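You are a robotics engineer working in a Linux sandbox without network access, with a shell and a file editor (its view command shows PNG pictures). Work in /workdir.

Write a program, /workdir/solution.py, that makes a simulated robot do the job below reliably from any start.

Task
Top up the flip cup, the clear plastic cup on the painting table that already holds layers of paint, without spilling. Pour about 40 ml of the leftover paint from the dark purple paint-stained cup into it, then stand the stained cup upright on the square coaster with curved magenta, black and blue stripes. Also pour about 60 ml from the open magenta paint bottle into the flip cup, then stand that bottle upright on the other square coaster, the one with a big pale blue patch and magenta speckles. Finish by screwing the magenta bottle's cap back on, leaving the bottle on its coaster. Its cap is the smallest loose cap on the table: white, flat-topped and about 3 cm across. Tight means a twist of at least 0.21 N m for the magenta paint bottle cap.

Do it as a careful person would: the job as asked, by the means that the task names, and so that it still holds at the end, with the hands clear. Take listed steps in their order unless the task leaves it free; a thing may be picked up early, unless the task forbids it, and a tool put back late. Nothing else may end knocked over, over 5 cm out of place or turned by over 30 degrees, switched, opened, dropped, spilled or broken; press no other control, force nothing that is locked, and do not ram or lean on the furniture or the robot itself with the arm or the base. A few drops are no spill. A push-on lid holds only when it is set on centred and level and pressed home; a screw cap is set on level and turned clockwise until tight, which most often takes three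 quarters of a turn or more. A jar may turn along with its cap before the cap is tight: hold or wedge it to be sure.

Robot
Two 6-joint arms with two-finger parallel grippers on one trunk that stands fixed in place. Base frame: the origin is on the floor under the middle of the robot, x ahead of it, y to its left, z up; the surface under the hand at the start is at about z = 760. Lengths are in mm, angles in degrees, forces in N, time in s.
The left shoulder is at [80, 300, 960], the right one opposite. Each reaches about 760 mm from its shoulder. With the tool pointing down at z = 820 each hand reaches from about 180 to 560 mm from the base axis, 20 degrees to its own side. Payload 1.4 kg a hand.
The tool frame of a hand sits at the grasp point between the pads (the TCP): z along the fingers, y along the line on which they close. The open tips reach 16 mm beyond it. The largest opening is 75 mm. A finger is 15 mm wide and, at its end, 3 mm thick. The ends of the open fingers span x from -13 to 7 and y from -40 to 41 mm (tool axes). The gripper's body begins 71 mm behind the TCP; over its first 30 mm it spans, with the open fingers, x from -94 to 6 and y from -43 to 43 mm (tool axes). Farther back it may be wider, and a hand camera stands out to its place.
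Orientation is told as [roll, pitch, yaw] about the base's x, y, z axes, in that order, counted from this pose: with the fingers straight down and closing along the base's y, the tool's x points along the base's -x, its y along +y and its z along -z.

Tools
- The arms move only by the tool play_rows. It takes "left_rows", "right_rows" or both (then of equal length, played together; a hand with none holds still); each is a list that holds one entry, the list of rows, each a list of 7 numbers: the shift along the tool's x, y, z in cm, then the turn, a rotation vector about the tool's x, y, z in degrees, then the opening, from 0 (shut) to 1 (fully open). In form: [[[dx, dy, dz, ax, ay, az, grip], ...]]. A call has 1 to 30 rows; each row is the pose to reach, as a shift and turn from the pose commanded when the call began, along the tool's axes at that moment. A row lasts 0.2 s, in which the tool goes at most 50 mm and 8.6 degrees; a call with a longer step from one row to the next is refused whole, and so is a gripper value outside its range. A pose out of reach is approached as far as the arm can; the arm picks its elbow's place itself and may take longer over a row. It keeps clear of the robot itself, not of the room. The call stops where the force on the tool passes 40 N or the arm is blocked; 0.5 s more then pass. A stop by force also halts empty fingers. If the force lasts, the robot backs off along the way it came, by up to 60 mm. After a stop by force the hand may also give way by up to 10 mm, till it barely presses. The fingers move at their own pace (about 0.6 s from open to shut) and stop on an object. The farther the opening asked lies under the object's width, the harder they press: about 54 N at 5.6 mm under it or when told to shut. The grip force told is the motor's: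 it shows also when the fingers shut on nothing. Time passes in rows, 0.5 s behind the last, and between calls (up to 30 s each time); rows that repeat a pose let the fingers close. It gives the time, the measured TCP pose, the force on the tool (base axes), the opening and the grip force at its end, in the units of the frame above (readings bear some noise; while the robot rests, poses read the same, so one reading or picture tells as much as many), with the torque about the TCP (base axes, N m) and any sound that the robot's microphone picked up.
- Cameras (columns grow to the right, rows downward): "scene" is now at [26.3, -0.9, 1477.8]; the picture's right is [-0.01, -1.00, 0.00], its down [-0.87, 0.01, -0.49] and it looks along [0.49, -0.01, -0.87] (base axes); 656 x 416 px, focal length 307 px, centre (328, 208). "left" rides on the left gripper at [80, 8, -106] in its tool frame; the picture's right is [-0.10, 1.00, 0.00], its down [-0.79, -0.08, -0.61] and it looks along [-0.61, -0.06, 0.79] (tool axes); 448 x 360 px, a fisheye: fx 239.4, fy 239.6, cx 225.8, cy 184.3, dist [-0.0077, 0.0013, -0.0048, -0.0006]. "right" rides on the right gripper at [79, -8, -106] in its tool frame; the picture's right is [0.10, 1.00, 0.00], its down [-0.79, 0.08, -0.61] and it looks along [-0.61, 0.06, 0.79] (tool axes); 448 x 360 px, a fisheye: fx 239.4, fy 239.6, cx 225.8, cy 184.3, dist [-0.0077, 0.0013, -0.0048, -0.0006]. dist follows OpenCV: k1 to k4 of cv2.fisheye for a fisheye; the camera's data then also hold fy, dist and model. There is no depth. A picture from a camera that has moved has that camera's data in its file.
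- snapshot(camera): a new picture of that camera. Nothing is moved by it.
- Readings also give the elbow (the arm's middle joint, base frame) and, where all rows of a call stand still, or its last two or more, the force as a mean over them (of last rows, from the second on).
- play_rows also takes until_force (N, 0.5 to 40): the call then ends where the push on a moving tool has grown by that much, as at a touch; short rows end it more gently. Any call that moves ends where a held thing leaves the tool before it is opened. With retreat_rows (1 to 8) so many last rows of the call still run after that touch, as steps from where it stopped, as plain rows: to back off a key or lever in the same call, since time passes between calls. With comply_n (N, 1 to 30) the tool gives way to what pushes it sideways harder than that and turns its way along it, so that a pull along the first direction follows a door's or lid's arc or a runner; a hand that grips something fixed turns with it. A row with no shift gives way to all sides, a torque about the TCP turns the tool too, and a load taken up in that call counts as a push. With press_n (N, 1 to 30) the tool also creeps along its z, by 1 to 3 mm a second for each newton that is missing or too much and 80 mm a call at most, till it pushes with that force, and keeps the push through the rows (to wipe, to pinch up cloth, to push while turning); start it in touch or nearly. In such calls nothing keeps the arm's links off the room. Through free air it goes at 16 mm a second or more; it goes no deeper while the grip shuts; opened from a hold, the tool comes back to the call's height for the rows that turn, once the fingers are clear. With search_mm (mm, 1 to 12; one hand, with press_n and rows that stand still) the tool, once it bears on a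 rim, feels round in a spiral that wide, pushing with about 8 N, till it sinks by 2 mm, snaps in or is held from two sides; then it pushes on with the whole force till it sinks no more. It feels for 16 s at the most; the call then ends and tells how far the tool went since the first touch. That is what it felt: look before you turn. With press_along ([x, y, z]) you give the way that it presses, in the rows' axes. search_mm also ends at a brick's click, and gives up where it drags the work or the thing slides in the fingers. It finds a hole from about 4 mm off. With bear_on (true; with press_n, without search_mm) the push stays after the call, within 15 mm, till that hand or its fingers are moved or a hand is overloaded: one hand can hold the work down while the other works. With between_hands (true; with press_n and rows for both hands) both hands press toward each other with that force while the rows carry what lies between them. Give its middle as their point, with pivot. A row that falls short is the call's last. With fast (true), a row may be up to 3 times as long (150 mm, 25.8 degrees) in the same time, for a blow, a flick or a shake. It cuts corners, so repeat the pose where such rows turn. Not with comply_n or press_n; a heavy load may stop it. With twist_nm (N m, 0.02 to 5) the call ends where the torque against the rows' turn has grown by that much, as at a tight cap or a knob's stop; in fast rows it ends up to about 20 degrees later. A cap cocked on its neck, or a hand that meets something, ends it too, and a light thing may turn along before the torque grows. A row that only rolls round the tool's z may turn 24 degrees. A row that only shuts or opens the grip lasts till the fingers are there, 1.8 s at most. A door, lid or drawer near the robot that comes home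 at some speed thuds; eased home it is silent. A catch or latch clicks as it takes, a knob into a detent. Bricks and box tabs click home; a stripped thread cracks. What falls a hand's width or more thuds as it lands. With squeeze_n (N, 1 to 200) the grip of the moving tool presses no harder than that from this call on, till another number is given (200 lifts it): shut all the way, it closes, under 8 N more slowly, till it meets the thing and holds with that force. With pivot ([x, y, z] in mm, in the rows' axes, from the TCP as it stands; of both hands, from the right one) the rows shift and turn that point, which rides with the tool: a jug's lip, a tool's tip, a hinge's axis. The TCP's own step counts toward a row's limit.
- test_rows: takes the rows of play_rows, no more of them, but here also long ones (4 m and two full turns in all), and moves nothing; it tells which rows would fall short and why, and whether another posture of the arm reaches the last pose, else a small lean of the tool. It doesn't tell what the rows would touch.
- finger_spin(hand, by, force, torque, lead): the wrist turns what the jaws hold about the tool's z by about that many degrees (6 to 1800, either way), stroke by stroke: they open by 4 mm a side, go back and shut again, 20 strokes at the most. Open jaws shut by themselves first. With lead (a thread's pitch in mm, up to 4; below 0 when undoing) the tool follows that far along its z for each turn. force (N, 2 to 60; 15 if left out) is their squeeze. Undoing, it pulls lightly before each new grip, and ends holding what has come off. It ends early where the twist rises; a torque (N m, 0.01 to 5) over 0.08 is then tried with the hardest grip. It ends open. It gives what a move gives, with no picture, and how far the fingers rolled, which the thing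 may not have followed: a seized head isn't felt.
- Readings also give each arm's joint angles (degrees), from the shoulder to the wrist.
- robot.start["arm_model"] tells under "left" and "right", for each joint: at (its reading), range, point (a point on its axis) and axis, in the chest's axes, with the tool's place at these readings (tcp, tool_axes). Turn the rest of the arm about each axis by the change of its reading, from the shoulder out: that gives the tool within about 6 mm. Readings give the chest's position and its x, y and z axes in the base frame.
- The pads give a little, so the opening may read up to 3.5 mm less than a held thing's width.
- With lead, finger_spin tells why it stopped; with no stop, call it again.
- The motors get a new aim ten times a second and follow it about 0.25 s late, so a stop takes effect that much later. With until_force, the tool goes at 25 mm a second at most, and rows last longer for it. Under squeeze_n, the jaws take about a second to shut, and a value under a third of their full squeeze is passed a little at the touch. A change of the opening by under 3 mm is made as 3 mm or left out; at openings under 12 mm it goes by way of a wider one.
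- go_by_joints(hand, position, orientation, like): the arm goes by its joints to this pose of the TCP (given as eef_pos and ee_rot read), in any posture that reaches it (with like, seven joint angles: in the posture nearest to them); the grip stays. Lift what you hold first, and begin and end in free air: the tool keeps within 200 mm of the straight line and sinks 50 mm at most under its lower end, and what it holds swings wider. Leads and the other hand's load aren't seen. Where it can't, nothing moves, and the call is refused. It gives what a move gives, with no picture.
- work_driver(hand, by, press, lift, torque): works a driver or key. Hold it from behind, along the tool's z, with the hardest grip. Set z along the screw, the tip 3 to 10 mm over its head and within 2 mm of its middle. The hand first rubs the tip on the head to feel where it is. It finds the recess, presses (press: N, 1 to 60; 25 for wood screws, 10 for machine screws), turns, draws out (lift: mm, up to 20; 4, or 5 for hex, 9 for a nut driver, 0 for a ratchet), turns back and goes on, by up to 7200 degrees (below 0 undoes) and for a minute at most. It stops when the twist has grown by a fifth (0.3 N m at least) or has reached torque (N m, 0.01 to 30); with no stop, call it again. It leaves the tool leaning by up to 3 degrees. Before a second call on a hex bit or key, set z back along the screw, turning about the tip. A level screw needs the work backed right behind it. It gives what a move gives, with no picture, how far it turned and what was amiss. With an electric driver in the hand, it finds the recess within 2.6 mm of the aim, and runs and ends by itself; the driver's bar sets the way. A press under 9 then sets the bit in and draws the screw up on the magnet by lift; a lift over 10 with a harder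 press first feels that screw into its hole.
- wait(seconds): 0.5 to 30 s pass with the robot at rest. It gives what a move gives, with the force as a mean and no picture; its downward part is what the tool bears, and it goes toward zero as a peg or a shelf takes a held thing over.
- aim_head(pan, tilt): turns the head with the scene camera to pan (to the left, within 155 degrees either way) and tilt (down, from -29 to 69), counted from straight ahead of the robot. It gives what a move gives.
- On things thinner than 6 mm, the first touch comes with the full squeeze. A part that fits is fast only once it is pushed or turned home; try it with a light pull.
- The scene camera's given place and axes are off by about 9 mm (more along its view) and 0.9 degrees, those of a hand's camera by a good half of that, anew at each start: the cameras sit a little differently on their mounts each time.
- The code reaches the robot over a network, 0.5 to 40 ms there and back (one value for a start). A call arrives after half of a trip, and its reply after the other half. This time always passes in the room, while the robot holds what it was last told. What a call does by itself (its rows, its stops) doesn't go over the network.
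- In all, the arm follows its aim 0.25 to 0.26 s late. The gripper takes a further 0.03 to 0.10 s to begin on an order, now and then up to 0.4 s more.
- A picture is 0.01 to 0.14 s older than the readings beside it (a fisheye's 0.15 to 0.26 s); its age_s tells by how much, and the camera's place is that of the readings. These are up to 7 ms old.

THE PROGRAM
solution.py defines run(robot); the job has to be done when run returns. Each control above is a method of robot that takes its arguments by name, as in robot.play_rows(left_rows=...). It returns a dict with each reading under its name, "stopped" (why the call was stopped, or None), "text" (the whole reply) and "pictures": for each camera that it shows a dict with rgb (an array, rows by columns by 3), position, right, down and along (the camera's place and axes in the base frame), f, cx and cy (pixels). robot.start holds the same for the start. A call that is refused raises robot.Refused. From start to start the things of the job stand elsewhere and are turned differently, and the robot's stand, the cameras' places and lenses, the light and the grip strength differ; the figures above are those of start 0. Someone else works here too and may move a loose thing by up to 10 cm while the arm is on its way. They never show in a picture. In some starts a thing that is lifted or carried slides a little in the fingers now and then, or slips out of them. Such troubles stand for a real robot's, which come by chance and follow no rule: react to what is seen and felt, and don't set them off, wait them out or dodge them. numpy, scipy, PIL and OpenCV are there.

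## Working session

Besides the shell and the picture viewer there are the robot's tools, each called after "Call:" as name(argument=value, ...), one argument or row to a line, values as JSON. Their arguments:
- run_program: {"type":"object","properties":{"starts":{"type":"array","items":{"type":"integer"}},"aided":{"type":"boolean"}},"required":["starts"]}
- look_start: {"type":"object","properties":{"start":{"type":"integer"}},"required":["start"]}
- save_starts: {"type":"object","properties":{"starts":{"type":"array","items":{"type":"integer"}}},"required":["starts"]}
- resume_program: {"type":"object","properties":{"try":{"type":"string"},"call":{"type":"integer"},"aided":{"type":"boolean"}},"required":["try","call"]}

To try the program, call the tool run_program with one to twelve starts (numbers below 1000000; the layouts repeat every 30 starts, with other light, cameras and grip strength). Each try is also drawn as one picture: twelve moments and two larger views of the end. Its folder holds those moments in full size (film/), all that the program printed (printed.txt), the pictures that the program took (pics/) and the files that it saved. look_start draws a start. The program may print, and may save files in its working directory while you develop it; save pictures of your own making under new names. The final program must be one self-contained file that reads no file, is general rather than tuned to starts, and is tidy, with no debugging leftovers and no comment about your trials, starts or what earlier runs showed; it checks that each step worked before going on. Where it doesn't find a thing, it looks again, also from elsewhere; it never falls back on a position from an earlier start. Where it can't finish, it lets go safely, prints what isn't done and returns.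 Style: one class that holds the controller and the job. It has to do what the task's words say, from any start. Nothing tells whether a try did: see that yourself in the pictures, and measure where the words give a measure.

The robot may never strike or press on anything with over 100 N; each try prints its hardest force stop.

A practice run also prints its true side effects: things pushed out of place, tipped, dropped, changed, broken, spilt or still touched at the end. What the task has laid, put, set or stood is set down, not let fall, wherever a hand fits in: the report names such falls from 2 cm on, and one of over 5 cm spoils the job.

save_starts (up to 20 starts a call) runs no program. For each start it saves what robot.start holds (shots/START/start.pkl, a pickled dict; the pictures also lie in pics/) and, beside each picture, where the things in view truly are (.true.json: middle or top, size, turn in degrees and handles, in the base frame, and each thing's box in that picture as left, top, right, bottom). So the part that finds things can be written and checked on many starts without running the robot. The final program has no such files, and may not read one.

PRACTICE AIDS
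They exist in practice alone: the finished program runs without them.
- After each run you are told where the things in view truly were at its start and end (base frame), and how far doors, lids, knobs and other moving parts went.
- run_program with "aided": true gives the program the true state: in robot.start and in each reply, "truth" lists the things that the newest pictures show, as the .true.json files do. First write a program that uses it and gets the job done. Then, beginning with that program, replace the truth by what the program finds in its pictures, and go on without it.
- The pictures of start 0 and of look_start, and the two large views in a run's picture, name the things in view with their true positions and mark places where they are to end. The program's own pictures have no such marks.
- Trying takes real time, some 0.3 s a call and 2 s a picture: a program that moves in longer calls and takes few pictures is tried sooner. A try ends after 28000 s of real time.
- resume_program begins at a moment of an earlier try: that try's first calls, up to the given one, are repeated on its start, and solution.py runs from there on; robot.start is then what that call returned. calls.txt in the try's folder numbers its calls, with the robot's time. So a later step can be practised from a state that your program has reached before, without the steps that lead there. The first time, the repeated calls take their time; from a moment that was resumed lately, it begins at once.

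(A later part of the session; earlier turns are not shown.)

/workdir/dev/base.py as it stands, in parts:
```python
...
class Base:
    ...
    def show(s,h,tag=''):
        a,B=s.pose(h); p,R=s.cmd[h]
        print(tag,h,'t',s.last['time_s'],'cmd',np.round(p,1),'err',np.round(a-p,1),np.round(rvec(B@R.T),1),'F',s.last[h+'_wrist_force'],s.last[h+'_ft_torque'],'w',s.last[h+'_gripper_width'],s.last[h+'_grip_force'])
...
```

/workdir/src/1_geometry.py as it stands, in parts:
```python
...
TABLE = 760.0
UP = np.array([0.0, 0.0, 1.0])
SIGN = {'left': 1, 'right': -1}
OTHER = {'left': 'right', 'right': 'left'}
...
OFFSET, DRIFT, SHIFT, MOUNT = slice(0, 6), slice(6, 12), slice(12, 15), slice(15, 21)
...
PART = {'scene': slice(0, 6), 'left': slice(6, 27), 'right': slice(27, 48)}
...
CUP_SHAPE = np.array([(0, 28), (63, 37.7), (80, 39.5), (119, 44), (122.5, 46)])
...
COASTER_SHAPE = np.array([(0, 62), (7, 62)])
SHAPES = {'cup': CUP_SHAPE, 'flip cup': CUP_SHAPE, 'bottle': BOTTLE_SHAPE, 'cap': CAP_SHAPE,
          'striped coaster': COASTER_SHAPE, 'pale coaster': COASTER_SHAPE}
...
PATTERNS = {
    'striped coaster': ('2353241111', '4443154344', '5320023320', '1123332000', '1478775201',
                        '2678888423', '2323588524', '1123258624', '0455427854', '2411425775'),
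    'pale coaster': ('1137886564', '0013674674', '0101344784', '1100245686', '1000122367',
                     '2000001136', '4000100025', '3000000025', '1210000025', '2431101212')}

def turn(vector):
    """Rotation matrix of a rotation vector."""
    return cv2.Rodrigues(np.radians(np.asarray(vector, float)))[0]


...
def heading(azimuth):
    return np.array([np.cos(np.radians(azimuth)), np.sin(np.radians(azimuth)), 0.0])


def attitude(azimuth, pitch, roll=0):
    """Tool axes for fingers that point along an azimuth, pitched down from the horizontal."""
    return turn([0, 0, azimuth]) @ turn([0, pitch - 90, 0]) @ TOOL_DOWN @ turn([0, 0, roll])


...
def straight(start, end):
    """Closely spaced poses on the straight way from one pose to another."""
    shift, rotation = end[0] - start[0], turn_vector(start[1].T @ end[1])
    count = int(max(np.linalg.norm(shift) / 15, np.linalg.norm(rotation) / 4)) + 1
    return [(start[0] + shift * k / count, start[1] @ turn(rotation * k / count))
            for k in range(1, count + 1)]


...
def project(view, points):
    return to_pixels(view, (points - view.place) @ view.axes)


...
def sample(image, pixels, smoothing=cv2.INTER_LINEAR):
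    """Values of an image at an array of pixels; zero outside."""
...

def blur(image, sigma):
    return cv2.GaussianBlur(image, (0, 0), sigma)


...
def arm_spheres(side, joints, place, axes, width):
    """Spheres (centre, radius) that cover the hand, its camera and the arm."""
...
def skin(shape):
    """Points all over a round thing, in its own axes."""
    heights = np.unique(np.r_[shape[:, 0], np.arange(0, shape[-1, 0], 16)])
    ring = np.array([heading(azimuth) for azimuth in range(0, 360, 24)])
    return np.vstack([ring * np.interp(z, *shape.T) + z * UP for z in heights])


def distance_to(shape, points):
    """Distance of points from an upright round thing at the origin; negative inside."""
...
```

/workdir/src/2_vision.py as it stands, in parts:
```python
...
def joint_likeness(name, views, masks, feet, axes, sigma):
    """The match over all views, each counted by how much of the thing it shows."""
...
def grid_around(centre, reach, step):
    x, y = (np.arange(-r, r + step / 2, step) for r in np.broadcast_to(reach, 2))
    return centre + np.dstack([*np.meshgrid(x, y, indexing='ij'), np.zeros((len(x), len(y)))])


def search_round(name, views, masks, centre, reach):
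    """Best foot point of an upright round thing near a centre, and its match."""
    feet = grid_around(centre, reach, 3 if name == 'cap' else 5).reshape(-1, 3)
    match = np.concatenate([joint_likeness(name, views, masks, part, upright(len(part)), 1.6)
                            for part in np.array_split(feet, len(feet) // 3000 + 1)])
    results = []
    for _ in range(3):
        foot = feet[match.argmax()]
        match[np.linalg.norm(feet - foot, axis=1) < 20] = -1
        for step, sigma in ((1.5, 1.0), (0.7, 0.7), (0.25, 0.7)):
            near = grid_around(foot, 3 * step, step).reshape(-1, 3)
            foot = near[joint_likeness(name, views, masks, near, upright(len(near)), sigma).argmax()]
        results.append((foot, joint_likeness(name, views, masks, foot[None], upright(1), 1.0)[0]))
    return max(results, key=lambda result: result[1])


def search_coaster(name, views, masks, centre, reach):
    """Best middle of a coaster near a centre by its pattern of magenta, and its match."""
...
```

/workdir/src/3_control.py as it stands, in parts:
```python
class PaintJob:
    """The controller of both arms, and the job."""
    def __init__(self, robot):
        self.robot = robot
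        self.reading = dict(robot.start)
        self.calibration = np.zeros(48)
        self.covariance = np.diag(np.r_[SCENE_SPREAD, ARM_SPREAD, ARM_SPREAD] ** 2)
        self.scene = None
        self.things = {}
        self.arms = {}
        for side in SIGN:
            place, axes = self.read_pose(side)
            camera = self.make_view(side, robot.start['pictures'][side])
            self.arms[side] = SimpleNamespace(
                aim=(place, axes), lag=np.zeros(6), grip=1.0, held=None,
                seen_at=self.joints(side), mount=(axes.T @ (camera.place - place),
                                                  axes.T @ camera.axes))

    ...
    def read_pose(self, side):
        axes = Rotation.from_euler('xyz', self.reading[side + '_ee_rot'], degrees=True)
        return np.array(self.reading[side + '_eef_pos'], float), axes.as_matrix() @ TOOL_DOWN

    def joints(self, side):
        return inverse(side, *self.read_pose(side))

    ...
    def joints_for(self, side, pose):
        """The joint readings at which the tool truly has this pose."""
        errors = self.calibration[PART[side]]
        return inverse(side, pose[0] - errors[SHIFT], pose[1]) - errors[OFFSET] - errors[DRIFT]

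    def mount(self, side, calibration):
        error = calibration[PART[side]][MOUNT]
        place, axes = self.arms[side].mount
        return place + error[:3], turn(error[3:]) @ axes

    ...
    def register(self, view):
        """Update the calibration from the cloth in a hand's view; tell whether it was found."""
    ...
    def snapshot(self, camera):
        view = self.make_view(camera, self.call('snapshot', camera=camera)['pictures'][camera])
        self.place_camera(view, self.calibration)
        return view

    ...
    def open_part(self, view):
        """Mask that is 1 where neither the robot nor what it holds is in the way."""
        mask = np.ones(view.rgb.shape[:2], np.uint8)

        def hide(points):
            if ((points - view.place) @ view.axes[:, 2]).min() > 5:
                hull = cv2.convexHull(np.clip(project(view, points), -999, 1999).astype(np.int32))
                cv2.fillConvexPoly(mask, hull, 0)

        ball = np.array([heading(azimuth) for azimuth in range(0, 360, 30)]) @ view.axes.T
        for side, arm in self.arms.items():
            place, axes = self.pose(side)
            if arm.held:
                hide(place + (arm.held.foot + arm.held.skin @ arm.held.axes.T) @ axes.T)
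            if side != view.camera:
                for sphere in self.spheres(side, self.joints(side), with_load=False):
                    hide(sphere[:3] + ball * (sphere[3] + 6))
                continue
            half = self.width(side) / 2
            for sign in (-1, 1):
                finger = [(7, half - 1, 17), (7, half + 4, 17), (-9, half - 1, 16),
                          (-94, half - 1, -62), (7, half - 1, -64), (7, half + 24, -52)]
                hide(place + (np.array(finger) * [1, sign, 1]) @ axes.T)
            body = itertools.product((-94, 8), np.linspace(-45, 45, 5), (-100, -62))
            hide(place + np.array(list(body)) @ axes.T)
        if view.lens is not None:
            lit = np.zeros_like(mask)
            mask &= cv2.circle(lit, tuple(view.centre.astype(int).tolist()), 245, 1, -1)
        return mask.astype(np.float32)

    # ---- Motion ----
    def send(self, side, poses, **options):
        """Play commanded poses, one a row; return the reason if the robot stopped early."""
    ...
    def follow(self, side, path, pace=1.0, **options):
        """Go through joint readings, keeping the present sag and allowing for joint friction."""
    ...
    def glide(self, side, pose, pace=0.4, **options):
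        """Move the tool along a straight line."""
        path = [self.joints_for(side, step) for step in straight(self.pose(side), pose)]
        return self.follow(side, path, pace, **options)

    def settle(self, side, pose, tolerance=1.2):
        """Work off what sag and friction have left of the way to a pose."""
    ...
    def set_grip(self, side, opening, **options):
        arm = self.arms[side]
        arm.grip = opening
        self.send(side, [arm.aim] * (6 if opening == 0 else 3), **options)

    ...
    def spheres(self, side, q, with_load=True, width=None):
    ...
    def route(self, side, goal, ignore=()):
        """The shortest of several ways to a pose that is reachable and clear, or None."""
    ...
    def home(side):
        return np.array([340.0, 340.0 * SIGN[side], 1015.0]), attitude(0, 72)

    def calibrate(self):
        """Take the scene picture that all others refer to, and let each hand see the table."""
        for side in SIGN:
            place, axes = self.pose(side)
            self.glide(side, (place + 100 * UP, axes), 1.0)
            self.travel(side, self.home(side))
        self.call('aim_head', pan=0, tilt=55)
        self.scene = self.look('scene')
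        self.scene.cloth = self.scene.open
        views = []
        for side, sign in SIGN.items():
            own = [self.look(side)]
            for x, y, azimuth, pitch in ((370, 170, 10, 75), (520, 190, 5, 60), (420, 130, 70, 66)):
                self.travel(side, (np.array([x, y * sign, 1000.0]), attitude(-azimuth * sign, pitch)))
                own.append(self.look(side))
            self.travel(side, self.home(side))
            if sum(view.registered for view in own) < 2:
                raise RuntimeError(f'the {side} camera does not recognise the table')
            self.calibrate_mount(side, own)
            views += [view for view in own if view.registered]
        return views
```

View /workdir/view/a.png

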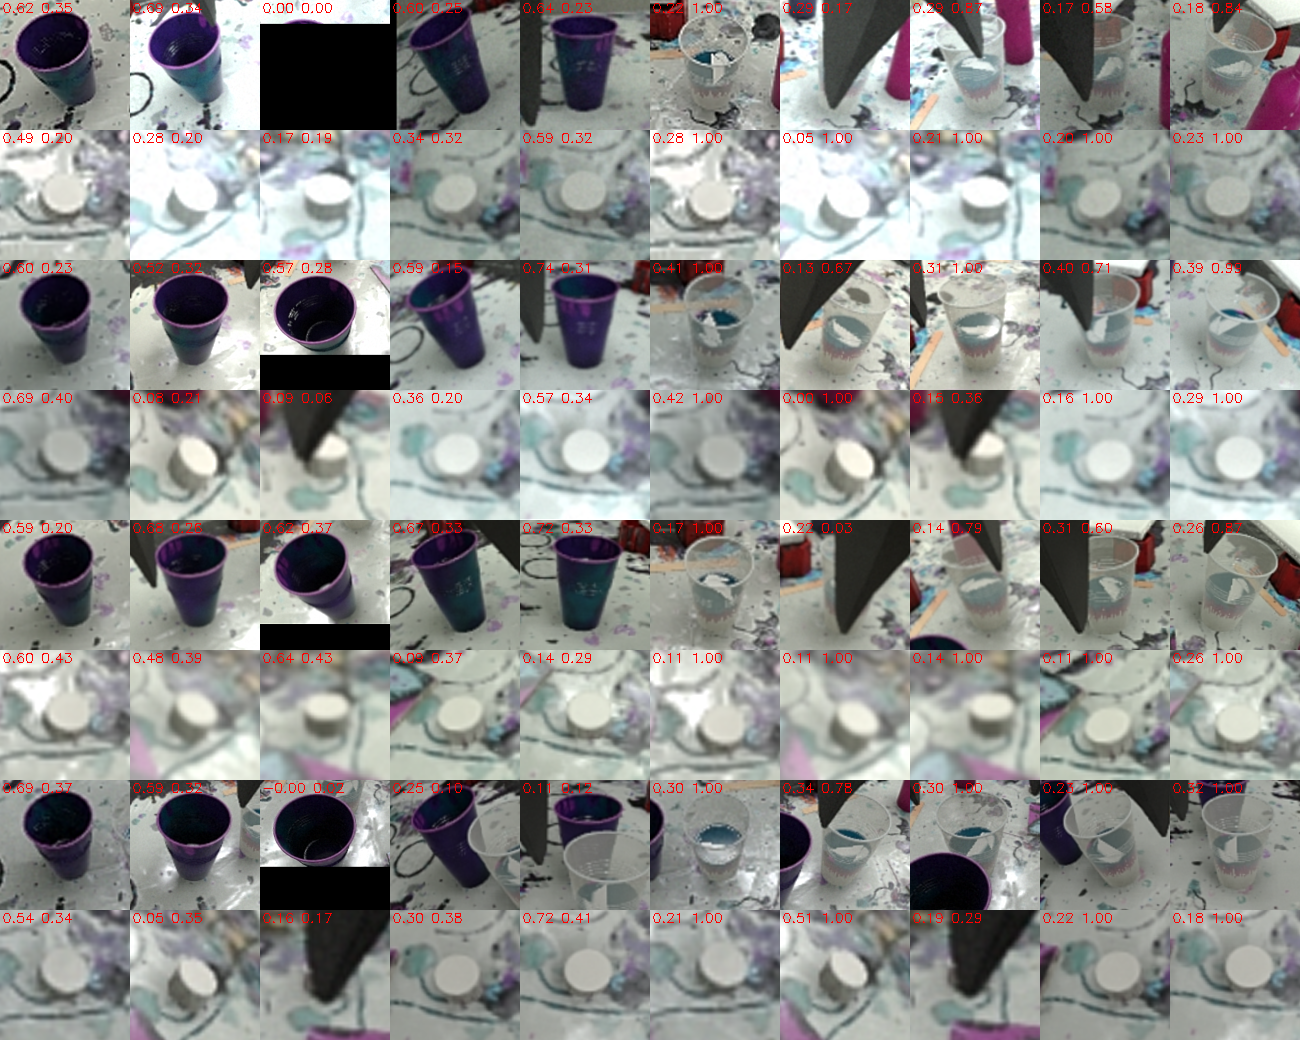

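```bash
cd /workdir/src; python3 - <<'E'
s=open('2_vision.py').read()
s=s.replace('''def search_round(name, views, masks, centre, reach):
    """Best foot point of an upright round thing near a centre, and its match."""
    feet = grid_around(centre, reach, 3 if name == 'cap' else 5).reshape(-1, 3)
''','''def search_round(name, views, masks, centre, reach, taken=()):
    """Best foot point of an upright round thing near a centre, and its match."""
    feet = grid_around(centre, reach, 3 if name == 'cap' else 5).reshape(-1, 3)
    for foot, radius in taken:
        free = np.linalg.norm((feet - foot)[:, :2], axis=1) > radius
        feet = feet[free] if free.any() else feet
''')
s+='''
def fit_pose(name, views, masks, pivot, foot, axes, spread):
    """Best pose of a round thing near a guess; spread gives shifts and turns about a pivot."""
    random = np.random.default_rng(0)
    mean, scatter = np.zeros(6), np.eye(6)
    for sigma in (3.0, 3.0, 1.6, 1.6, 1.0, 1.0, 0.7, 0.7, 0.7):
        trials = random.multivariate_normal(mean, scatter, 500)
        trials[0] = mean
        changes = trials @ spread
        rotations = Rotation.from_rotvec(changes[:, 3:], degrees=True).as_matrix()
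        feet = pivot + changes[:, :3] + rotations @ (foot - pivot)
        match = joint_likeness(name, views, masks, feet, rotations @ axes, sigma)
        best = trials[np.argsort(0.004 * (trials ** 2).sum(1) - match)[:40]]
        mean, scatter = best.mean(0), 1.5 * np.cov(best.T) + 1e-4 * np.eye(6)
    feet, axes = feet[:1], rotations[:1] @ axes
    return feet[0], axes[0], joint_likeness(name, views, masks, feet, axes, 1.0)[0]


def volume_below(level):
    """Millilitres that the flip cup holds up to a height."""
    heights = np.linspace(0, level, 200)
    return np.pi * np.mean((np.interp(heights, *CUP_SHAPE.T) - CUP_WALL) ** 2) * level / 1000


def far_wall(view, foot):
    """Pixels of the flip cup's far inner wall by height and angle, and which of them show."""
    away = np.degrees(np.arctan2(*(foot - view.place)[1::-1]))
    ring = np.array([heading(away + angle) for angle in np.linspace(-55, 55, 45)])
    radii = np.interp(LEVELS, *CUP_SHAPE.T) - CUP_WALL
    points = radii[:, None, None] * ring + LEVELS[:, None, None] * UP
    rays = view.place - foot - points
    at_rim = points + rays * (CUP_SHAPE[-1, 0] - points[..., 2:]) / rays[..., 2:]
    return project(view, foot + points), np.hypot(at_rim[..., 0], at_rim[..., 1]) < 41


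def paint_level(view, wall, lowest, highest):
    """Height at which the far wall changes from paint to bare plastic, and its contrast."""
    pixels, showing = wall
    grey = np.log(sample(view.rgb[..., :2].mean(-1, dtype=np.float32), pixels) + 30)
    step = 8
    contrast = np.zeros_like(grey)
    contrast[step:-step] = (grey[2 * step:] - grey[:-2 * step]) * showing[:-2 * step]
    contrast = blur(contrast, 1.5).sum(1) / (showing.sum(1) + 6)
    contrast[(LEVELS < lowest) | (LEVELS > highest)] = 0
    return LEVELS[contrast.argmax()], contrast.max()

'''
open('2_vision.py','w').write(s)
s=open('1_geometry.py').read()
s=s.replace("""

def turn(vector)""","""
GOOD_MATCH = {'cup': 0.52, 'flip cup': 0.3, 'bottle': 0.48, 'cap': 0.48,
              'striped coaster': 0.8, 'pale coaster': 0.8}
WORKSPACE = np.array([500.0, 20.0, TABLE]), (290, 420)

CUP_WALL = 0.7
LEVELS = np.arange(40, 115, 0.2)

# How each thing is taken: pitch and roll of the tool, azimuths to choose from, the TCP's way
# in as (back, up) from the thing's foot, the opening, the squeeze, and the width it must have.
GRASPS = {
    'cup': SimpleNamespace(pitch=42, roll=180, azimuths=range(-135, -20, 8), opening=1.0,
                           way=((70, 135), (70, 37), (1, 35)), squeeze=25, widths=(56, 71)),
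    'bottle': SimpleNamespace(pitch=12, roll=0, azimuths=range(-45, 85, 8), opening=1.0,
                              way=((90, 108), (0, 105)), squeeze=30, widths=(50, 61)),
    'cap': SimpleNamespace(pitch=65, roll=0, azimuths=range(-70, 115, 8), opening=0.75,
                           way=((4, 100), (4, 46), (4, 21)), squeeze=25, widths=(26, 35))}


def turn(vector)""",1)
open('1_geometry.py','w').write(s)
s=open('3_control.py').read()
s=s.replace('''            if arm.held:
                hide(place + (arm.held.foot + arm.held.skin @ arm.held.axes.T) @ axes.T)
''','')
s=s.replace('''        return mask.astype(np.float32)
''','''        return mask.astype(np.float32)
''')
s=s.replace('''        def hide(points):
            if ((points - view.place) @ view.axes[:, 2]).min() > 5:
                hull = cv2.convexHull(np.clip(project(view, points), -999, 1999).astype(np.int32))
                cv2.fillConvexPoly(mask, hull, 0)

''','').replace("hide(sphere","hide(mask, view, sphere").replace("hide(place","hide(mask, view, place").replace("for side, arm in self.arms.items():\n            place, axes = self.pose(side)\n            if side != view","for side in SIGN:\n            place, axes = self.pose(side)\n            if side != view")
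s=s.replace("neither the robot nor what it holds is in the way","the robot is not in the way")
s=s.replace("""            views += [view for view in own if view.registered]
        return views
""","""            views += [view for view in own if view.registered]
        scene = PART['scene']
        gain = self.covariance[:, scene] @ np.linalg.inv(self.covariance[scene, scene])
        self.covariance -= 0.9999 * gain @ self.covariance[scene]
        return [view for view in views if self.register(view)]
""")
open('3_control.py','w').write(s)
s=open('1_geometry.py').read()
s=s.replace('''def blur(image''','''def hide(mask, view, points):
    """Clear the part of a mask that a convex body covers."""
    points = points[(points - view.place) @ view.axes[:, 2] > 5]
    if len(points) > 2:
        hull = cv2.convexHull(np.clip(project(view, points), -999, 1999).astype(np.int32))
        cv2.fillConvexPoly(mask, hull, 0)


def blur(image''')
open('1_geometry.py','w').write(s)
E
cat > 4_job.py <<'E'

    # ---- Finding things ----

    def held_pose(self, side):
        """Foot point and axes of what a hand holds."""
        (place, axes), held = self.pose(side), self.arms[side].held
        return place + axes @ held.foot, axes @ held.axes

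    def mask_for(self, name, view):
        """Where in a view neither the robot nor another thing hides a thing."""
        mask = view.open.copy()
        bodies = {other: (foot, np.eye(3)) for other, foot in self.things.items()}
        bodies.update({arm.held.name: self.held_pose(side)
                       for side, arm in self.arms.items() if arm.held})
        reach = np.linalg.norm(bodies[name][0] - view.place) if name in bodies else np.inf
        for other, (foot, axes) in bodies.items():
            behind = np.linalg.norm(foot - view.place) > reach + 20 and name not in PATTERNS
            if other != name and SHAPES[other][-1, 0] > 30 and not behind:
                hide(mask, view, foot + (skin(SHAPES[other]) * 1.04) @ axes.T)
        return mask

    def search(self, name, views, centre, reach):
        masks = [self.mask_for(name, view) for view in views]
        if name in PATTERNS:
            return search_coaster(name, views, masks, centre, reach)
        taken = [(foot, SHAPES[name][0, 1] + SHAPES[other][0, 1])
                 for other, foot in self.things.items() if other != name and other not in PATTERNS]
        return search_round(name, views, masks, centre, reach, taken)

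    def find(self, name, views):
        """Measure a thing's place anew, also if it was moved; tell whether it was seen."""
        known = self.things[name]
        foot, match = self.search(name, views, known, 15)
        if match < GOOD_MATCH[name] + 0.1:
            elsewhere, better = self.search(name, views, known, 135)
            if better > match + 0.07:
                foot, match = elsewhere, better
        if match >= GOOD_MATCH[name]:
            self.things[name] = foot
        return match >= GOOD_MATCH[name]

    def glance(self):
        """See in the scene camera whether anything has been moved."""
        view = self.look('scene')
        for name in [name for name in self.things if name != 'cap']:
            known = self.things[name]
            _, match = self.search(name, [view], known, 10)
            if match < GOOD_MATCH[name]:
                foot, better = self.search(name, [view], known, 135)
                if better > max(GOOD_MATCH[name], match) + 0.07:
                    self.things[name] = foot

    def viewpoints(self, side, name, height, ranges, elevations, busy=()):
        """Poses from which a hand sees a thing past the other arm's poses, best first."""
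        other = OTHER[side]
        path = [self.joints_for(other, pose) for pose in busy] or [self.joints(other)]
        arm = np.vstack([self.spheres(other, q) for q in path])
        screen = np.vstack([self.spheres(other, q, with_load=False) for q in path])
        target = self.things[name] + height * UP
        shift = self.mount(side, self.calibration)[0]
        choices = []
        for azimuth, reach, elevation, off, roll in itertools.product(
                range(-120, 121, 15), ranges, elevations, (12, 26), (0, -90, 90, 180)):
            axes = attitude(azimuth, elevation, roll)
            camera = target - reach * axes[:, 2]
            sight = np.linspace(target, camera, 20)[4:] + np.multiply.outer([-18, 0, 18], axes[:, 1])[:, None]
            axes = axes @ turn([0, off, 0])
            pose = camera - axes @ shift, axes
            merit = self.merit(side, [pose], 45, other=arm)
            if merit < 0.3:
                continue
            sight = sight.reshape(-1, 3)
            free = min([(np.linalg.norm(sight[:, None] - screen[:, :3], axis=-1) - screen[:, 3]).min()]
                       + [distance_to(SHAPES[thing], sight - foot).min()
                          for thing, foot in self.things.items() if thing != name])
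            if name == 'flip cup':
                free = min(free, (np.linalg.norm(sight[:, None] - arm[:, :3], axis=-1) - arm[:, 3]).min())
            choices.append((merit + min(free, 15) / 25 - reach / 500 - abs(roll) / 900, azimuth, pose))
        choices.sort(key=lambda choice: -choice[0])
        distinct = []
        for _, azimuth, pose in choices:
            if all(abs(azimuth - earlier) > 25 for earlier, _ in distinct):
                distinct.append((azimuth, pose))
        return [pose for _, pose in distinct]

    def watch(self, side, name, height=10, ranges=(280, 350), elevations=(40, 55), busy=()):
        """Bring a free hand's camera to where it sees a thing; return that view."""
        views = []
        for pose in self.viewpoints(side, name, height, ranges, elevations, busy)[:4]:
            if self.route(side, pose) is not None:
                self.travel(side, pose)
                views.append(self.look(side))
                if self.find(name, views[-1:]):
                    return views[-1]
        foot, match = self.search(name, views + [self.look('scene')], *WORKSPACE)
        if match < 0.85 * GOOD_MATCH[name] or not views:
            raise RuntimeError(f'the {name} cannot be found')
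        self.things[name] = foot
        return views[-1]

    def survey(self):
        """Calibrate, and find all things of the job."""
        views = self.calibrate()
        for name in ('cup', 'bottle', 'flip cup', 'striped coaster', 'pale coaster', 'cap'):
            some = [self.scene] + views[1::2]
            self.things[name], match = self.search(name, some, *WORKSPACE)
            if match < GOOD_MATCH[name]:
                self.watch('left' if self.things[name][1] > 0 else 'right', name)
        for name, foot in self.things.items():
            hide(self.scene.cloth, self.scene, foot + skin(SHAPES[name]) * [0.9, 0.9, 1])

    # ---- Taking and setting down ----

    @staticmethod
    def way_in(grasp, foot, azimuth):
        axes = attitude(azimuth, grasp.pitch, grasp.roll)
        return [(foot - back * heading(azimuth) + up * UP, axes) for back, up in grasp.way]

    def reach_for(self, side, name, grasp, azimuth):
        """Go in on a thing, looking on the way, and grip it; back out if that fails."""
        planned = self.things[name]
        self.arms[side].grip = grasp.opening
        self.travel(side, self.way_in(grasp, planned, azimuth)[0])
        for stage in range(len(grasp.way)):
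            pose = self.way_in(grasp, self.things[name], azimuth)[stage]
            if self.glide(side, pose, 0.35):
                break
            self.settle(side, pose)
            if stage == 0 or (name == 'cap' and stage == 1):
                seen = self.find(name, [self.look(side)])
                if not seen or np.linalg.norm(self.things[name] - planned) > 14:
                    break
        else:
            self.set_grip(side, 0.0, squeeze_n=grasp.squeeze)
            if grasp.widths[0] < self.width(side) < grasp.widths[1]:
                return True
            self.set_grip(side, grasp.opening)
        for pose in self.way_in(grasp, planned, azimuth)[:stage][::-1]:
            self.glide(side, pose)
        return False

    def take(self, side, name):
        """Grip a thing that stands on the table and lift it."""
        grasp = GRASPS[name]
        for _ in range(4):
            self.glance()
            self.watch(side, name)
            foot = self.things[name]
            middle = np.mean(grasp.azimuths)
            merit, azimuth = max(
                (self.merit(side, self.way_in(grasp, foot, azimuth), ignore=[name],
                            width=75 * grasp.opening) - abs(azimuth - middle) / 1000, azimuth)
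                for azimuth in grasp.azimuths)
            if merit < -8:
                raise RuntimeError(f'the {name} is out of reach')
            if not self.reach_for(side, name, grasp, azimuth):
                continue
            place, axes = self.pose(side)
            foot = axes.T @ (self.things.pop(name) - place) * [1, 0, 1]
            self.arms[side].held = SimpleNamespace(
                name=name, foot=foot, axes=axes.T @ turn([0, 0, azimuth]), skin=skin(SHAPES[name]))
            self.glide(side, (place + 70 * UP, axes))
            self.settle(side, (place + 70 * UP, axes), 4)
            return
        raise RuntimeError(f'the {name} could not be gripped')

    def tool_pose(self, side, foot, axes):
        """The tool's pose that gives the held thing this foot point and these axes."""
        held = self.arms[side].held
        tool = axes @ held.axes.T
        return foot - tool @ held.foot, tool

    def set_down(self, side, foot, azimuth):
        """Lower the held thing till it stands, let go and draw back."""
        arm, facing = self.arms[side], turn([0, 0, azimuth])
        name = arm.held.name
        near = self.tool_pose(side, foot + 14 * UP, facing)
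        self.glide(side, near)
        self.settle(side, near, 2)
        for _ in range(9):
            height = self.held_pose(side)[0][2]
            goal = np.r_[foot[:2], height - 5]
            self.glide(side, self.tool_pose(side, goal, facing), 0.15)
            if self.held_pose(side)[0][2] > height - 2 and height < foot[2] + 8:
                break
        self.send(side, [pose for step in straight(arm.aim, self.read_pose(side))
                         for pose in (step, step)])
        arm.lag = np.zeros(6)
        self.things[name] = np.r_[self.held_pose(side)[0][:2], foot[2]]
        self.set_grip(side, 1.0)
        arm.held = None
        self.draw_back(side, azimuth)

    def draw_back(self, side, azimuth):
        place, axes = self.pose(side)
        self.glide(side, (place - 70 * heading(azimuth) + 8 * UP, axes), 0.35)

    def stand_on(self, side, coaster):
        """Stand the held thing on a coaster, watched by the other hand."""
        watcher, name = OTHER[side], self.arms[side].held.name

        def poses(azimuth):
            top = self.things[coaster] + COASTER_SHAPE[-1, 0] * UP
            place, axes = self.tool_pose(side, top, turn([0, 0, azimuth]))
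            return [(place + 45 * UP, axes), (place, axes),
                    (place - 70 * heading(azimuth) + 8 * UP, axes)]

        self.glance()
        for _ in range(4):
            azimuths = GRASPS[name].azimuths
            azimuth = max(azimuths, key=lambda azimuth: self.merit(
                side, poses(azimuth), ignore=[coaster], other=(), width=75)
                - abs(azimuth - np.mean(azimuths)) / 1000)
            self.watch(watcher, coaster, busy=poses(azimuth) + [self.pose(side)])
            planned = self.things[coaster]
            self.travel(side, poses(azimuth)[0])
            self.find(coaster, [self.look(watcher), self.look('scene')])
            if np.linalg.norm(self.things[coaster] - planned) < 15:
                break
        self.set_down(side, self.things[coaster] + COASTER_SHAPE[-1, 0] * UP, azimuth)
        if not (self.find(name, [self.look(watcher), self.look('scene')])
                and np.linalg.norm((self.things[name] - self.things[coaster])[:2]) < 22):
            raise RuntimeError(f'the {name} is not seen standing on the {coaster}')

    # ---- Pouring ----

    def pour_pose(self, side, azimuth, toward, tilt):
        """The tool's pose that tilts the held thing with its lip over the flip cup, just clear."""
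        held, flip = self.arms[side].held, self.things['flip cup']
        height, radius = SHAPES[held.name][-1]
        lean = turn(np.cross(UP, heading(toward)) * tilt)
        axes = lean @ turn([0, 0, azimuth])
        foot = flip - 6 * heading(toward) - lean @ (radius * heading(toward) + height * UP)
        place, tool = self.tool_pose(side, foot, axes)
        hand = arm_spheres(side, np.zeros((4, 3)), place, tool, self.width(side))[:HAND_SPHERES]
        body = np.vstack([hand, np.c_[foot + held.skin @ axes.T, np.zeros(len(held.skin))]])
        aside = np.hypot(*(body[:, :2] - flip[:2]).T) - CUP_SHAPE[-1, 1] - body[:, 3]
        below = body[:, 3] + POUR_GAP - np.maximum(aside - 8, 0) * 1.2 - (body[:, 2] - flip[2])
        return place + (CUP_SHAPE[-1, 0] + below.max()) * UP, tool

    def plan_pour(self, side):
        """Azimuth of the fingers and direction of the pour with the most room."""
        choices = []
        for azimuth, aside in itertools.product(range(-150, 101, 10), (45, 60, 75, 90)):
            for toward in (azimuth - aside, azimuth + aside):
                poses = [self.pour_pose(side, azimuth, toward, tilt) for tilt in POUR_TILTS]
                merit = self.merit(side, poses, ignore=['flip cup'], other=())
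                fall = self.lip_height(side, poses[2], toward)
                choices.append((merit - fall / 300, merit, azimuth, toward))
        _, merit, azimuth, toward = max(choices)
        if merit < 0:
            raise RuntimeError('the flip cup is out of reach')
        return azimuth, toward

    def lip_height(self, side, pose, toward):
        held = self.arms[side].held
        top = pose[0] + pose[1] @ (held.foot + held.axes[:, 2] * SHAPES[held.name][-1, 0])
        return top[2] - TABLE - CUP_SHAPE[-1, 0]

    def pour(self, side, amount):
        """Pour an amount into the flip cup while the other hand watches the level."""
        watcher = OTHER[side]
        self.glance()
        for _ in range(4):
            planned = self.things['flip cup']
            azimuth, toward = self.plan_pour(side)
            poses = [self.pour_pose(side, azimuth, toward, tilt) for tilt in POUR_TILTS]
            self.watch(watcher, 'flip cup', 70, (280, 320, 370), (48, 56), poses + [self.pose(side)])
            if np.linalg.norm(self.things['flip cup'] - planned) > 15:
                continue
            self.travel(side, self.pour_pose(side, azimuth, toward, POUR_TILTS[0]))
            view = self.look(watcher)
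            if self.find('flip cup', [view]) and np.linalg.norm(self.things['flip cup'] - planned) < 15:
                break
        else:
            raise RuntimeError('the flip cup cannot be kept in view')
        wall = far_wall(view, self.things['flip cup'])
        level = start = paint_level(view, wall, 50, 100)[0]
        tilt, history = POUR_TILTS[0], [(self.reading['time_s'], 0.0)]
        self.settle(side, self.pour_pose(side, azimuth, toward, tilt), 3)
        for _ in range(150):
            view = self.snapshot(watcher)
            level = paint_level(view, wall, level - 2, level + 8)[0]
            poured = volume_below(level) - volume_below(start)
            history.append((self.reading['time_s'], poured))
            then, before = history[max(len(history) - 3, 0)]
            rate = max(poured - before, 0) / max(history[-1][0] - then, 0.5)
            self.note(view, tilt, level, poured, rate)
            if poured + 1.3 * rate + 1 > amount:
                break
            if rate > 2.0:
                self.call('wait', seconds=0.5)
            elif tilt >= POUR_TILTS[-1]:
                break
            else:
                tilt += 2.0 if poured < 3 else 1.0
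                self.glide(side, self.pour_pose(side, azimuth, toward, tilt))
        path = [self.joints_for(side, self.pour_pose(side, azimuth, toward, angle))
                for angle in np.linspace(tilt, POUR_TILTS[0], 12)]
        self.follow(side, path, 1.0)
        for _ in range(3):
            self.call('wait', seconds=1.5)
            view = self.snapshot(watcher)
            level = paint_level(view, wall, level - 2, level + 8)[0]
            poured = volume_below(level) - volume_below(start)
            self.note(view, 0, level, poured, 0)
        self.travel(watcher, self.home(watcher))
        return poured

    def note(self, *values):
        pass

    # ---- The job ----

    def run(self):
        self.survey()
        self.take('left', 'cup')
        self.pour('left', 40)
        self.stand_on('left', 'striped coaster')
        self.travel('left', self.home('left'))
        self.take('right', 'bottle')
        self.pour('right', 60)
        self.stand_on('right', 'pale coaster')
        self.travel('right', self.home('right'))
        self.travel('left', self.home('left'))


def run(robot):
    PaintJob(robot).run()
E
python3 - <<'E'
s=open('/workdir/src/1_geometry.py').read()
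s=s.replace("CUP_WALL = 0.7\n","HAND_SPHERES = 27\nPOUR_GAP = 20\nPOUR_TILTS = (48, 65, 82, 96, 108)\nCUP_WALL = 0.7\n")
open('/workdir/src/1_geometry.py','w').write(s)
E
cat > dbg.py <<'E'

import pickle, traceback
NAMES={'cup':'paint stained cup','flip cup':'flip cup','striped coaster':'magenta and black coaster','bottle':'magenta paint bottle','pale coaster':'pale blue and magenta coaster','cap':'magenta paint bottle cap'}
class Dbg(PaintJob):
    n=0; calls=0
    def log(self,*a): print(f"[{self.calls} {self.reading['time_s']:.0f}]",*a,file=self.f,flush=True)
    def call(self,tool,**a):
        r=super().call(tool,**a); self.calls+=1
        for t in r.get('truth') or []: self.T[t['name']]=t; self.fresh[t['name']]=self.calls
        extra=[l for l in r['text'].split('\n') if not l.startswith(('left_','right_','chest','head','time','left joints allow','right joints allow','taken')) and l.strip()]
        if extra or r['stopped']: self.log('>>',tool,r['stopped'],extra)
        return r
    def save(self,v,tag):
        d=dict(vars(v)); d['edges']={}; d['open']=np.packbits(v.open>.5) if hasattr(v,'open') else None; d.pop('cloth',0)
        v.n=self.n
        pickle.dump({'view':d,'T':dict(self.T),'things':dict(self.things),'held':{s:(a.held,self.pose(s),self.width(s)) for s,a in self.arms.items()},'t':self.reading['time_s']},open(f'v{self.n:03d}_{v.camera}_{tag}.pkl','wb')); self.n+=1
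    def look(self,c):
        v=super().look(c); self.save(v,'look')
        if c!='scene' and self.things: self.log('look',v.n,c,v.registered,*getattr(v,'support',()))
        self.heldtruth()
        return v
    def heldtruth(self):
        for s,a in self.arms.items():
            if a.held and self.fresh.get(NAMES[a.held.name])==self.calls:
                t=self.T[NAMES[a.held.name]]; f,A=self.held_pose(s); c=f+A[:,2]*t['size'][2]/2 if 0 else f+A[:,2]*{'cup':62,'bottle':85,'cap':8.5}[a.held.name]
                self.log('  held',a.held.name,'err',c-t['centre']-self.off,'tilt',round(np.degrees(np.arccos(min(A[2,2],1))),1),t['tilt'],'w',self.width(s))
    def err(self,name,foot):
        t=self.T.get(NAMES[name]); return (foot-t['centre']-self.off)[:2] if t else foot
    def search(self,name,views,centre,reach):
        foot,m=super().search(name,views,centre,reach)
        if reach!=10 or m<GOOD_MATCH[name]: self.log('search',name,[getattr(v,'n','?') for v in views],reach,self.err(name,foot),round(float(m),2))
        return foot,m
    def survey(self):
        super().survey()
        if self.T: self.off=np.r_[np.mean([self.err(k,f) for k,f in self.things.items()],0),0]
        self.log('off',self.off,self.calibration[:6])
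        for s in SIGN: self.log(s,*[self.calibration[PART[s]][k] for k in(OFFSET,SHIFT,MOUNT)])
    def note(self,view,*a):
        self.save(view,'pour'); t=[self.T[NAMES[x.held.name]]['tilt'] for x in self.arms.values() if x.held and self.T]
        self.log('  pour',view.n,np.array(a),t)
    def travel(self,side,goal,*a,**k):
        if self.things: self.log('travel',side,goal[0],self.joints_for(side,goal).round())
        return super().travel(side,goal,*a,**k)
def _wrap(name):
    def f(self,*a,**k):
        self.log('==',name,*[x for x in a if isinstance(x,(str,int,float))])
        if name in CHECK:
            pickle.dump({k:v for k,v in vars(self).items() if k not in('robot','f')},open(f'state{self.calls:03d}_{name}.pkl','wb'))
        t=time.process_time(); r=getattr(PaintJob,name)(self,*a,**k)
        if r is not None and not isinstance(r,SimpleNamespace): self.log('  ->',name,r,f'{time.process_time()-t:.0f}s')
        return r
    setattr(Dbg,name,f)
CHECK=()
for _n in('take','pour','stand_on','set_down','reach_for','plan_pour','close_bottle','seat_cap','screw'):
    if hasattr(PaintJob,_n): _wrap(_n)
def run(robot):
    np.set_printoptions(precision=1,suppress=True,linewidth=170)
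    j=Dbg(robot); j.T={}; j.fresh={}; j.off=np.zeros(3); j.f=open('log.txt','w')
    try: j.run()
    except Exception: j.log(traceback.format_exc()); print(traceback.format_exc()[-400:])
E
cat > mk.sh <<'E'
cd /workdir/src; if [ "$1" = final ]; then cat [0-9]_*.py > ../solution.py; else cat [0-9]_*.py ${1:-dbg}.py > ../solution.py; fi; python3 -m py_compile ../solution.py
E
sh mk.sh
```

```text
(no output)
```

Call:
run_program(
  starts=[1],
  aided=true,
)

```text
start 1: the program ran to its end; ended at 108 s after 62 calls; force stops 0; side effects: leftover cup is still touched; picture: runs/016_start1/film.png
truly, at the start (base frame, mm): paint stained cup middle [497.0, 160.0, 822.0], turned 176.0 degrees; flip cup middle [594.0, -3.0, 822.0], turned -175.0 degrees; magenta and black coaster middle [322.0, 189.0, 763.0], turned 86.0 degrees; magenta paint bottle middle [533.0, -242.0, 845.0], turned -151.0 degrees; pale blue and magenta coaster middle [420.0, -17.0, 763.0], turned -48.0 degrees; magenta paint bottle cap middle [420.0, -160.0, 768.0], turned -90.0 degrees; toothpick middle [677.0, 205.0, 761.0], turned -66.0 degrees; purple coated stir stick middle [700.0, -400.0, 761.0], turned -4.0 degrees; clean stir stick middle [696.0, -430.0, 761.0], turned -1.0 degrees; clean stir stick middle [692.0, -460.0, 761.0], turned 2.0 degrees; plastic riser middle [718.0, 426.0, 791.0], turned -90.0 degrees; orange stained stir stick middle [668.0, 6.0, 761.0], turned -85.0 degrees
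truly, at the end (base frame, mm): paint stained cup middle [495.0, 160.0, 892.0], turned 176.0 degrees; flip cup middle [594.0, -3.0, 822.0], turned -175.0 degrees; magenta and black coaster middle [322.0, 189.0, 763.0], turned 86.0 degrees; magenta paint bottle middle [533.0, -242.0, 845.0], turned -151.0 degrees; pale blue and magenta coaster middle [420.0, -17.0, 763.0], turned -48.0 degrees; toothpick middle [677.0, 205.0, 761.0], turned -66.0 degrees; magenta paint bottle cap middle [420.0, -160.0, 768.0], turned -90.0 degrees; orange stained stir stick middle [668.0, 6.0, 761.0], turned -85.0 degrees; plastic riser middle [739.0, -6.0, 791.0], turned -90.0 degrees; purple coated stir stick middle [700.0, -400.0, 761.0], turned -4.0 degrees; purple paint bottle cap middle [883.0, -154.0, 1000.0], turned -90.0 degrees; clean stir stick middle [696.0, -430.0, 761.0], turned -1.0 degrees; plastic riser middle [718.0, 426.0, 791.0], turned -90.0 degrees; purple paint bottle middle [883.0, -154.0, 872.0], turned -90.0 degrees; clean stir stick middle [692.0, -460.0, 761.0], turned 2.0 degrees; grey paint bottle cap middle [950.0, -280.0, 978.0], turned -90.0 degrees
r_pose(side, azimuth, toward, POUR_TILTS[0]))
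    ~~~~~~~~~~~^^^^^^^^^^^^^^^^^^^^^^^^^^^^^^^^^^^^^^^^^^^^^^^^^^^^^^^^^^^^
  File "solution.py", line 1227, in travel
    return super().travel(side,goal,*a,**k)
           ~~~~~~~~~~~~~~^^^^^^^^^^^^^^^^^^
  File "solution.py", line 823, in travel
    raise RuntimeError(f'the {side} hand has no clear way')
RuntimeError: the left hand has no clear way
```

```bash
cd /workdir; cat runs/016_start1/log.txt | cut -c1-200
```

```text
[31 46] search cup [0, 2, 4, 6, 8] (290, 420) [-4.4  2.3] 0.83
[31 46] search bottle [0, 2, 4, 6, 8] (290, 420) [-2.8  0.8] 0.79
[31 46] search flip cup [0, 2, 4, 6, 8] (290, 420) [-4.1  2.5] 0.42
[31 46] search striped coaster [0, 2, 4, 6, 8] (290, 420) [-7.  2.] 0.95
[31 46] search pale coaster [0, 2, 4, 6, 8] (290, 420) [-6.  1.] 0.95
[31 46] search cap [0, 2, 4, 6, 8] (290, 420) [-4.5  2. ] 0.56
[31 46] off [-4.8  1.8  0. ] [ 1.   0.2  0.1  0.7 -0.1  0. ]
[31 46] left [ 0.3 -0.7 -0.   0.4  2.1  0.5] [-3.7 -2.7 -4.7] [ 7.3  1.7 -1.1 -0.  -0.2 -0.1]
[31 46] right [ 0.2 -0.8  0.2  0.8  1.   2.3] [-0.2  1.6 -3.7] [ 2.4 -4.1 -3.6 -0.1  0.4  0. ]
[31 46] == take left cup
[33 62] travel left [472.7 197.8 934.5] [ 10.  31.  75.  64.  67. -63.]
[36 67] look 10 left True 44 53
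[36 67] search cup [10] 15 [-0.5  1.5] 0.82
[36 67] == reach_for left cup -79
[36 67] travel left [478.3 232.  895. ] [-12.  38.  94.  50.  40.  88.]
[45 82] look 11 left True 76 106
[45 82] search cup [11] 15 [-0.1  0.7] 0.72
[53 94]   -> reach_for True 1s
[55 97] == pour left 40
[57 98]   held cup err [1.  0.9 0.9] tilt 0.8 1 w 64.4
[57 98] == plan_pour left
[57 98]   -> plan_pour (20, 80) 0s
[57 98] travel right [ 547.8 -203.4  972.4] [ -8.  41.  75.  54.  35. 100.]
[60 107] look 13 right True 118 142
[60 107]   held cup err [0.7 0.9 1. ] tilt 0.7 1 w 64.4
[60 107] search flip cup [13] 15 [2.  1.3] 0.28
[60 107] search flip cup [13] 135 [136.8 -16.9] 0.3
[62 108]   held cup err [0.7 0.9 1. ] tilt 0.7 1 w 64.4
[62 108] search flip cup [13, 14] (290, 420) [1.9 1.4] 0.37
[62 108] travel left [ 571.5 -100.9  908.1] [  43.   55.   57.   25.   97. -102.]
[62 108] Traceback (most recent call last):
  File "solution.py", line 1243, in run
    try: j.run()
         ~~~~~^^
  File "solution.py", line 1173, in run
    self.pour('left', 40)
    ~~~~~~~~~^^^^^^^^^^^^
  File "solution.py", line 1233, in f
    t=time.process_time(); r=getattr(PaintJob,name)(self,*a,**k)
                             ~~~~~~~~~~~~~~~~~~~~~~^^^^^^^^^^^^^
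  File "solution.py", line 1126, in pour
    self.travel(side, self.pour_pose(side, azimuth, toward, POUR_TILTS[0]))
    ~~~~~~~~~~~^^^^^^^^^^^^^^^^^^^^^^^^^^^^^^^^^^^^^^^^^^^^^^^^^^^^^^^^^^^^
  File "solution.py", line 1227, in travel
    return super().travel(side,goal,*a,**k)
           ~~~~~~~~~~~~~~^^^^^^^^^^^^^^^^^^
  File "solution.py", line 823, in travel
    raise RuntimeError(f'the {side} hand has no clear way')
RuntimeError: the left hand has no clear way
```

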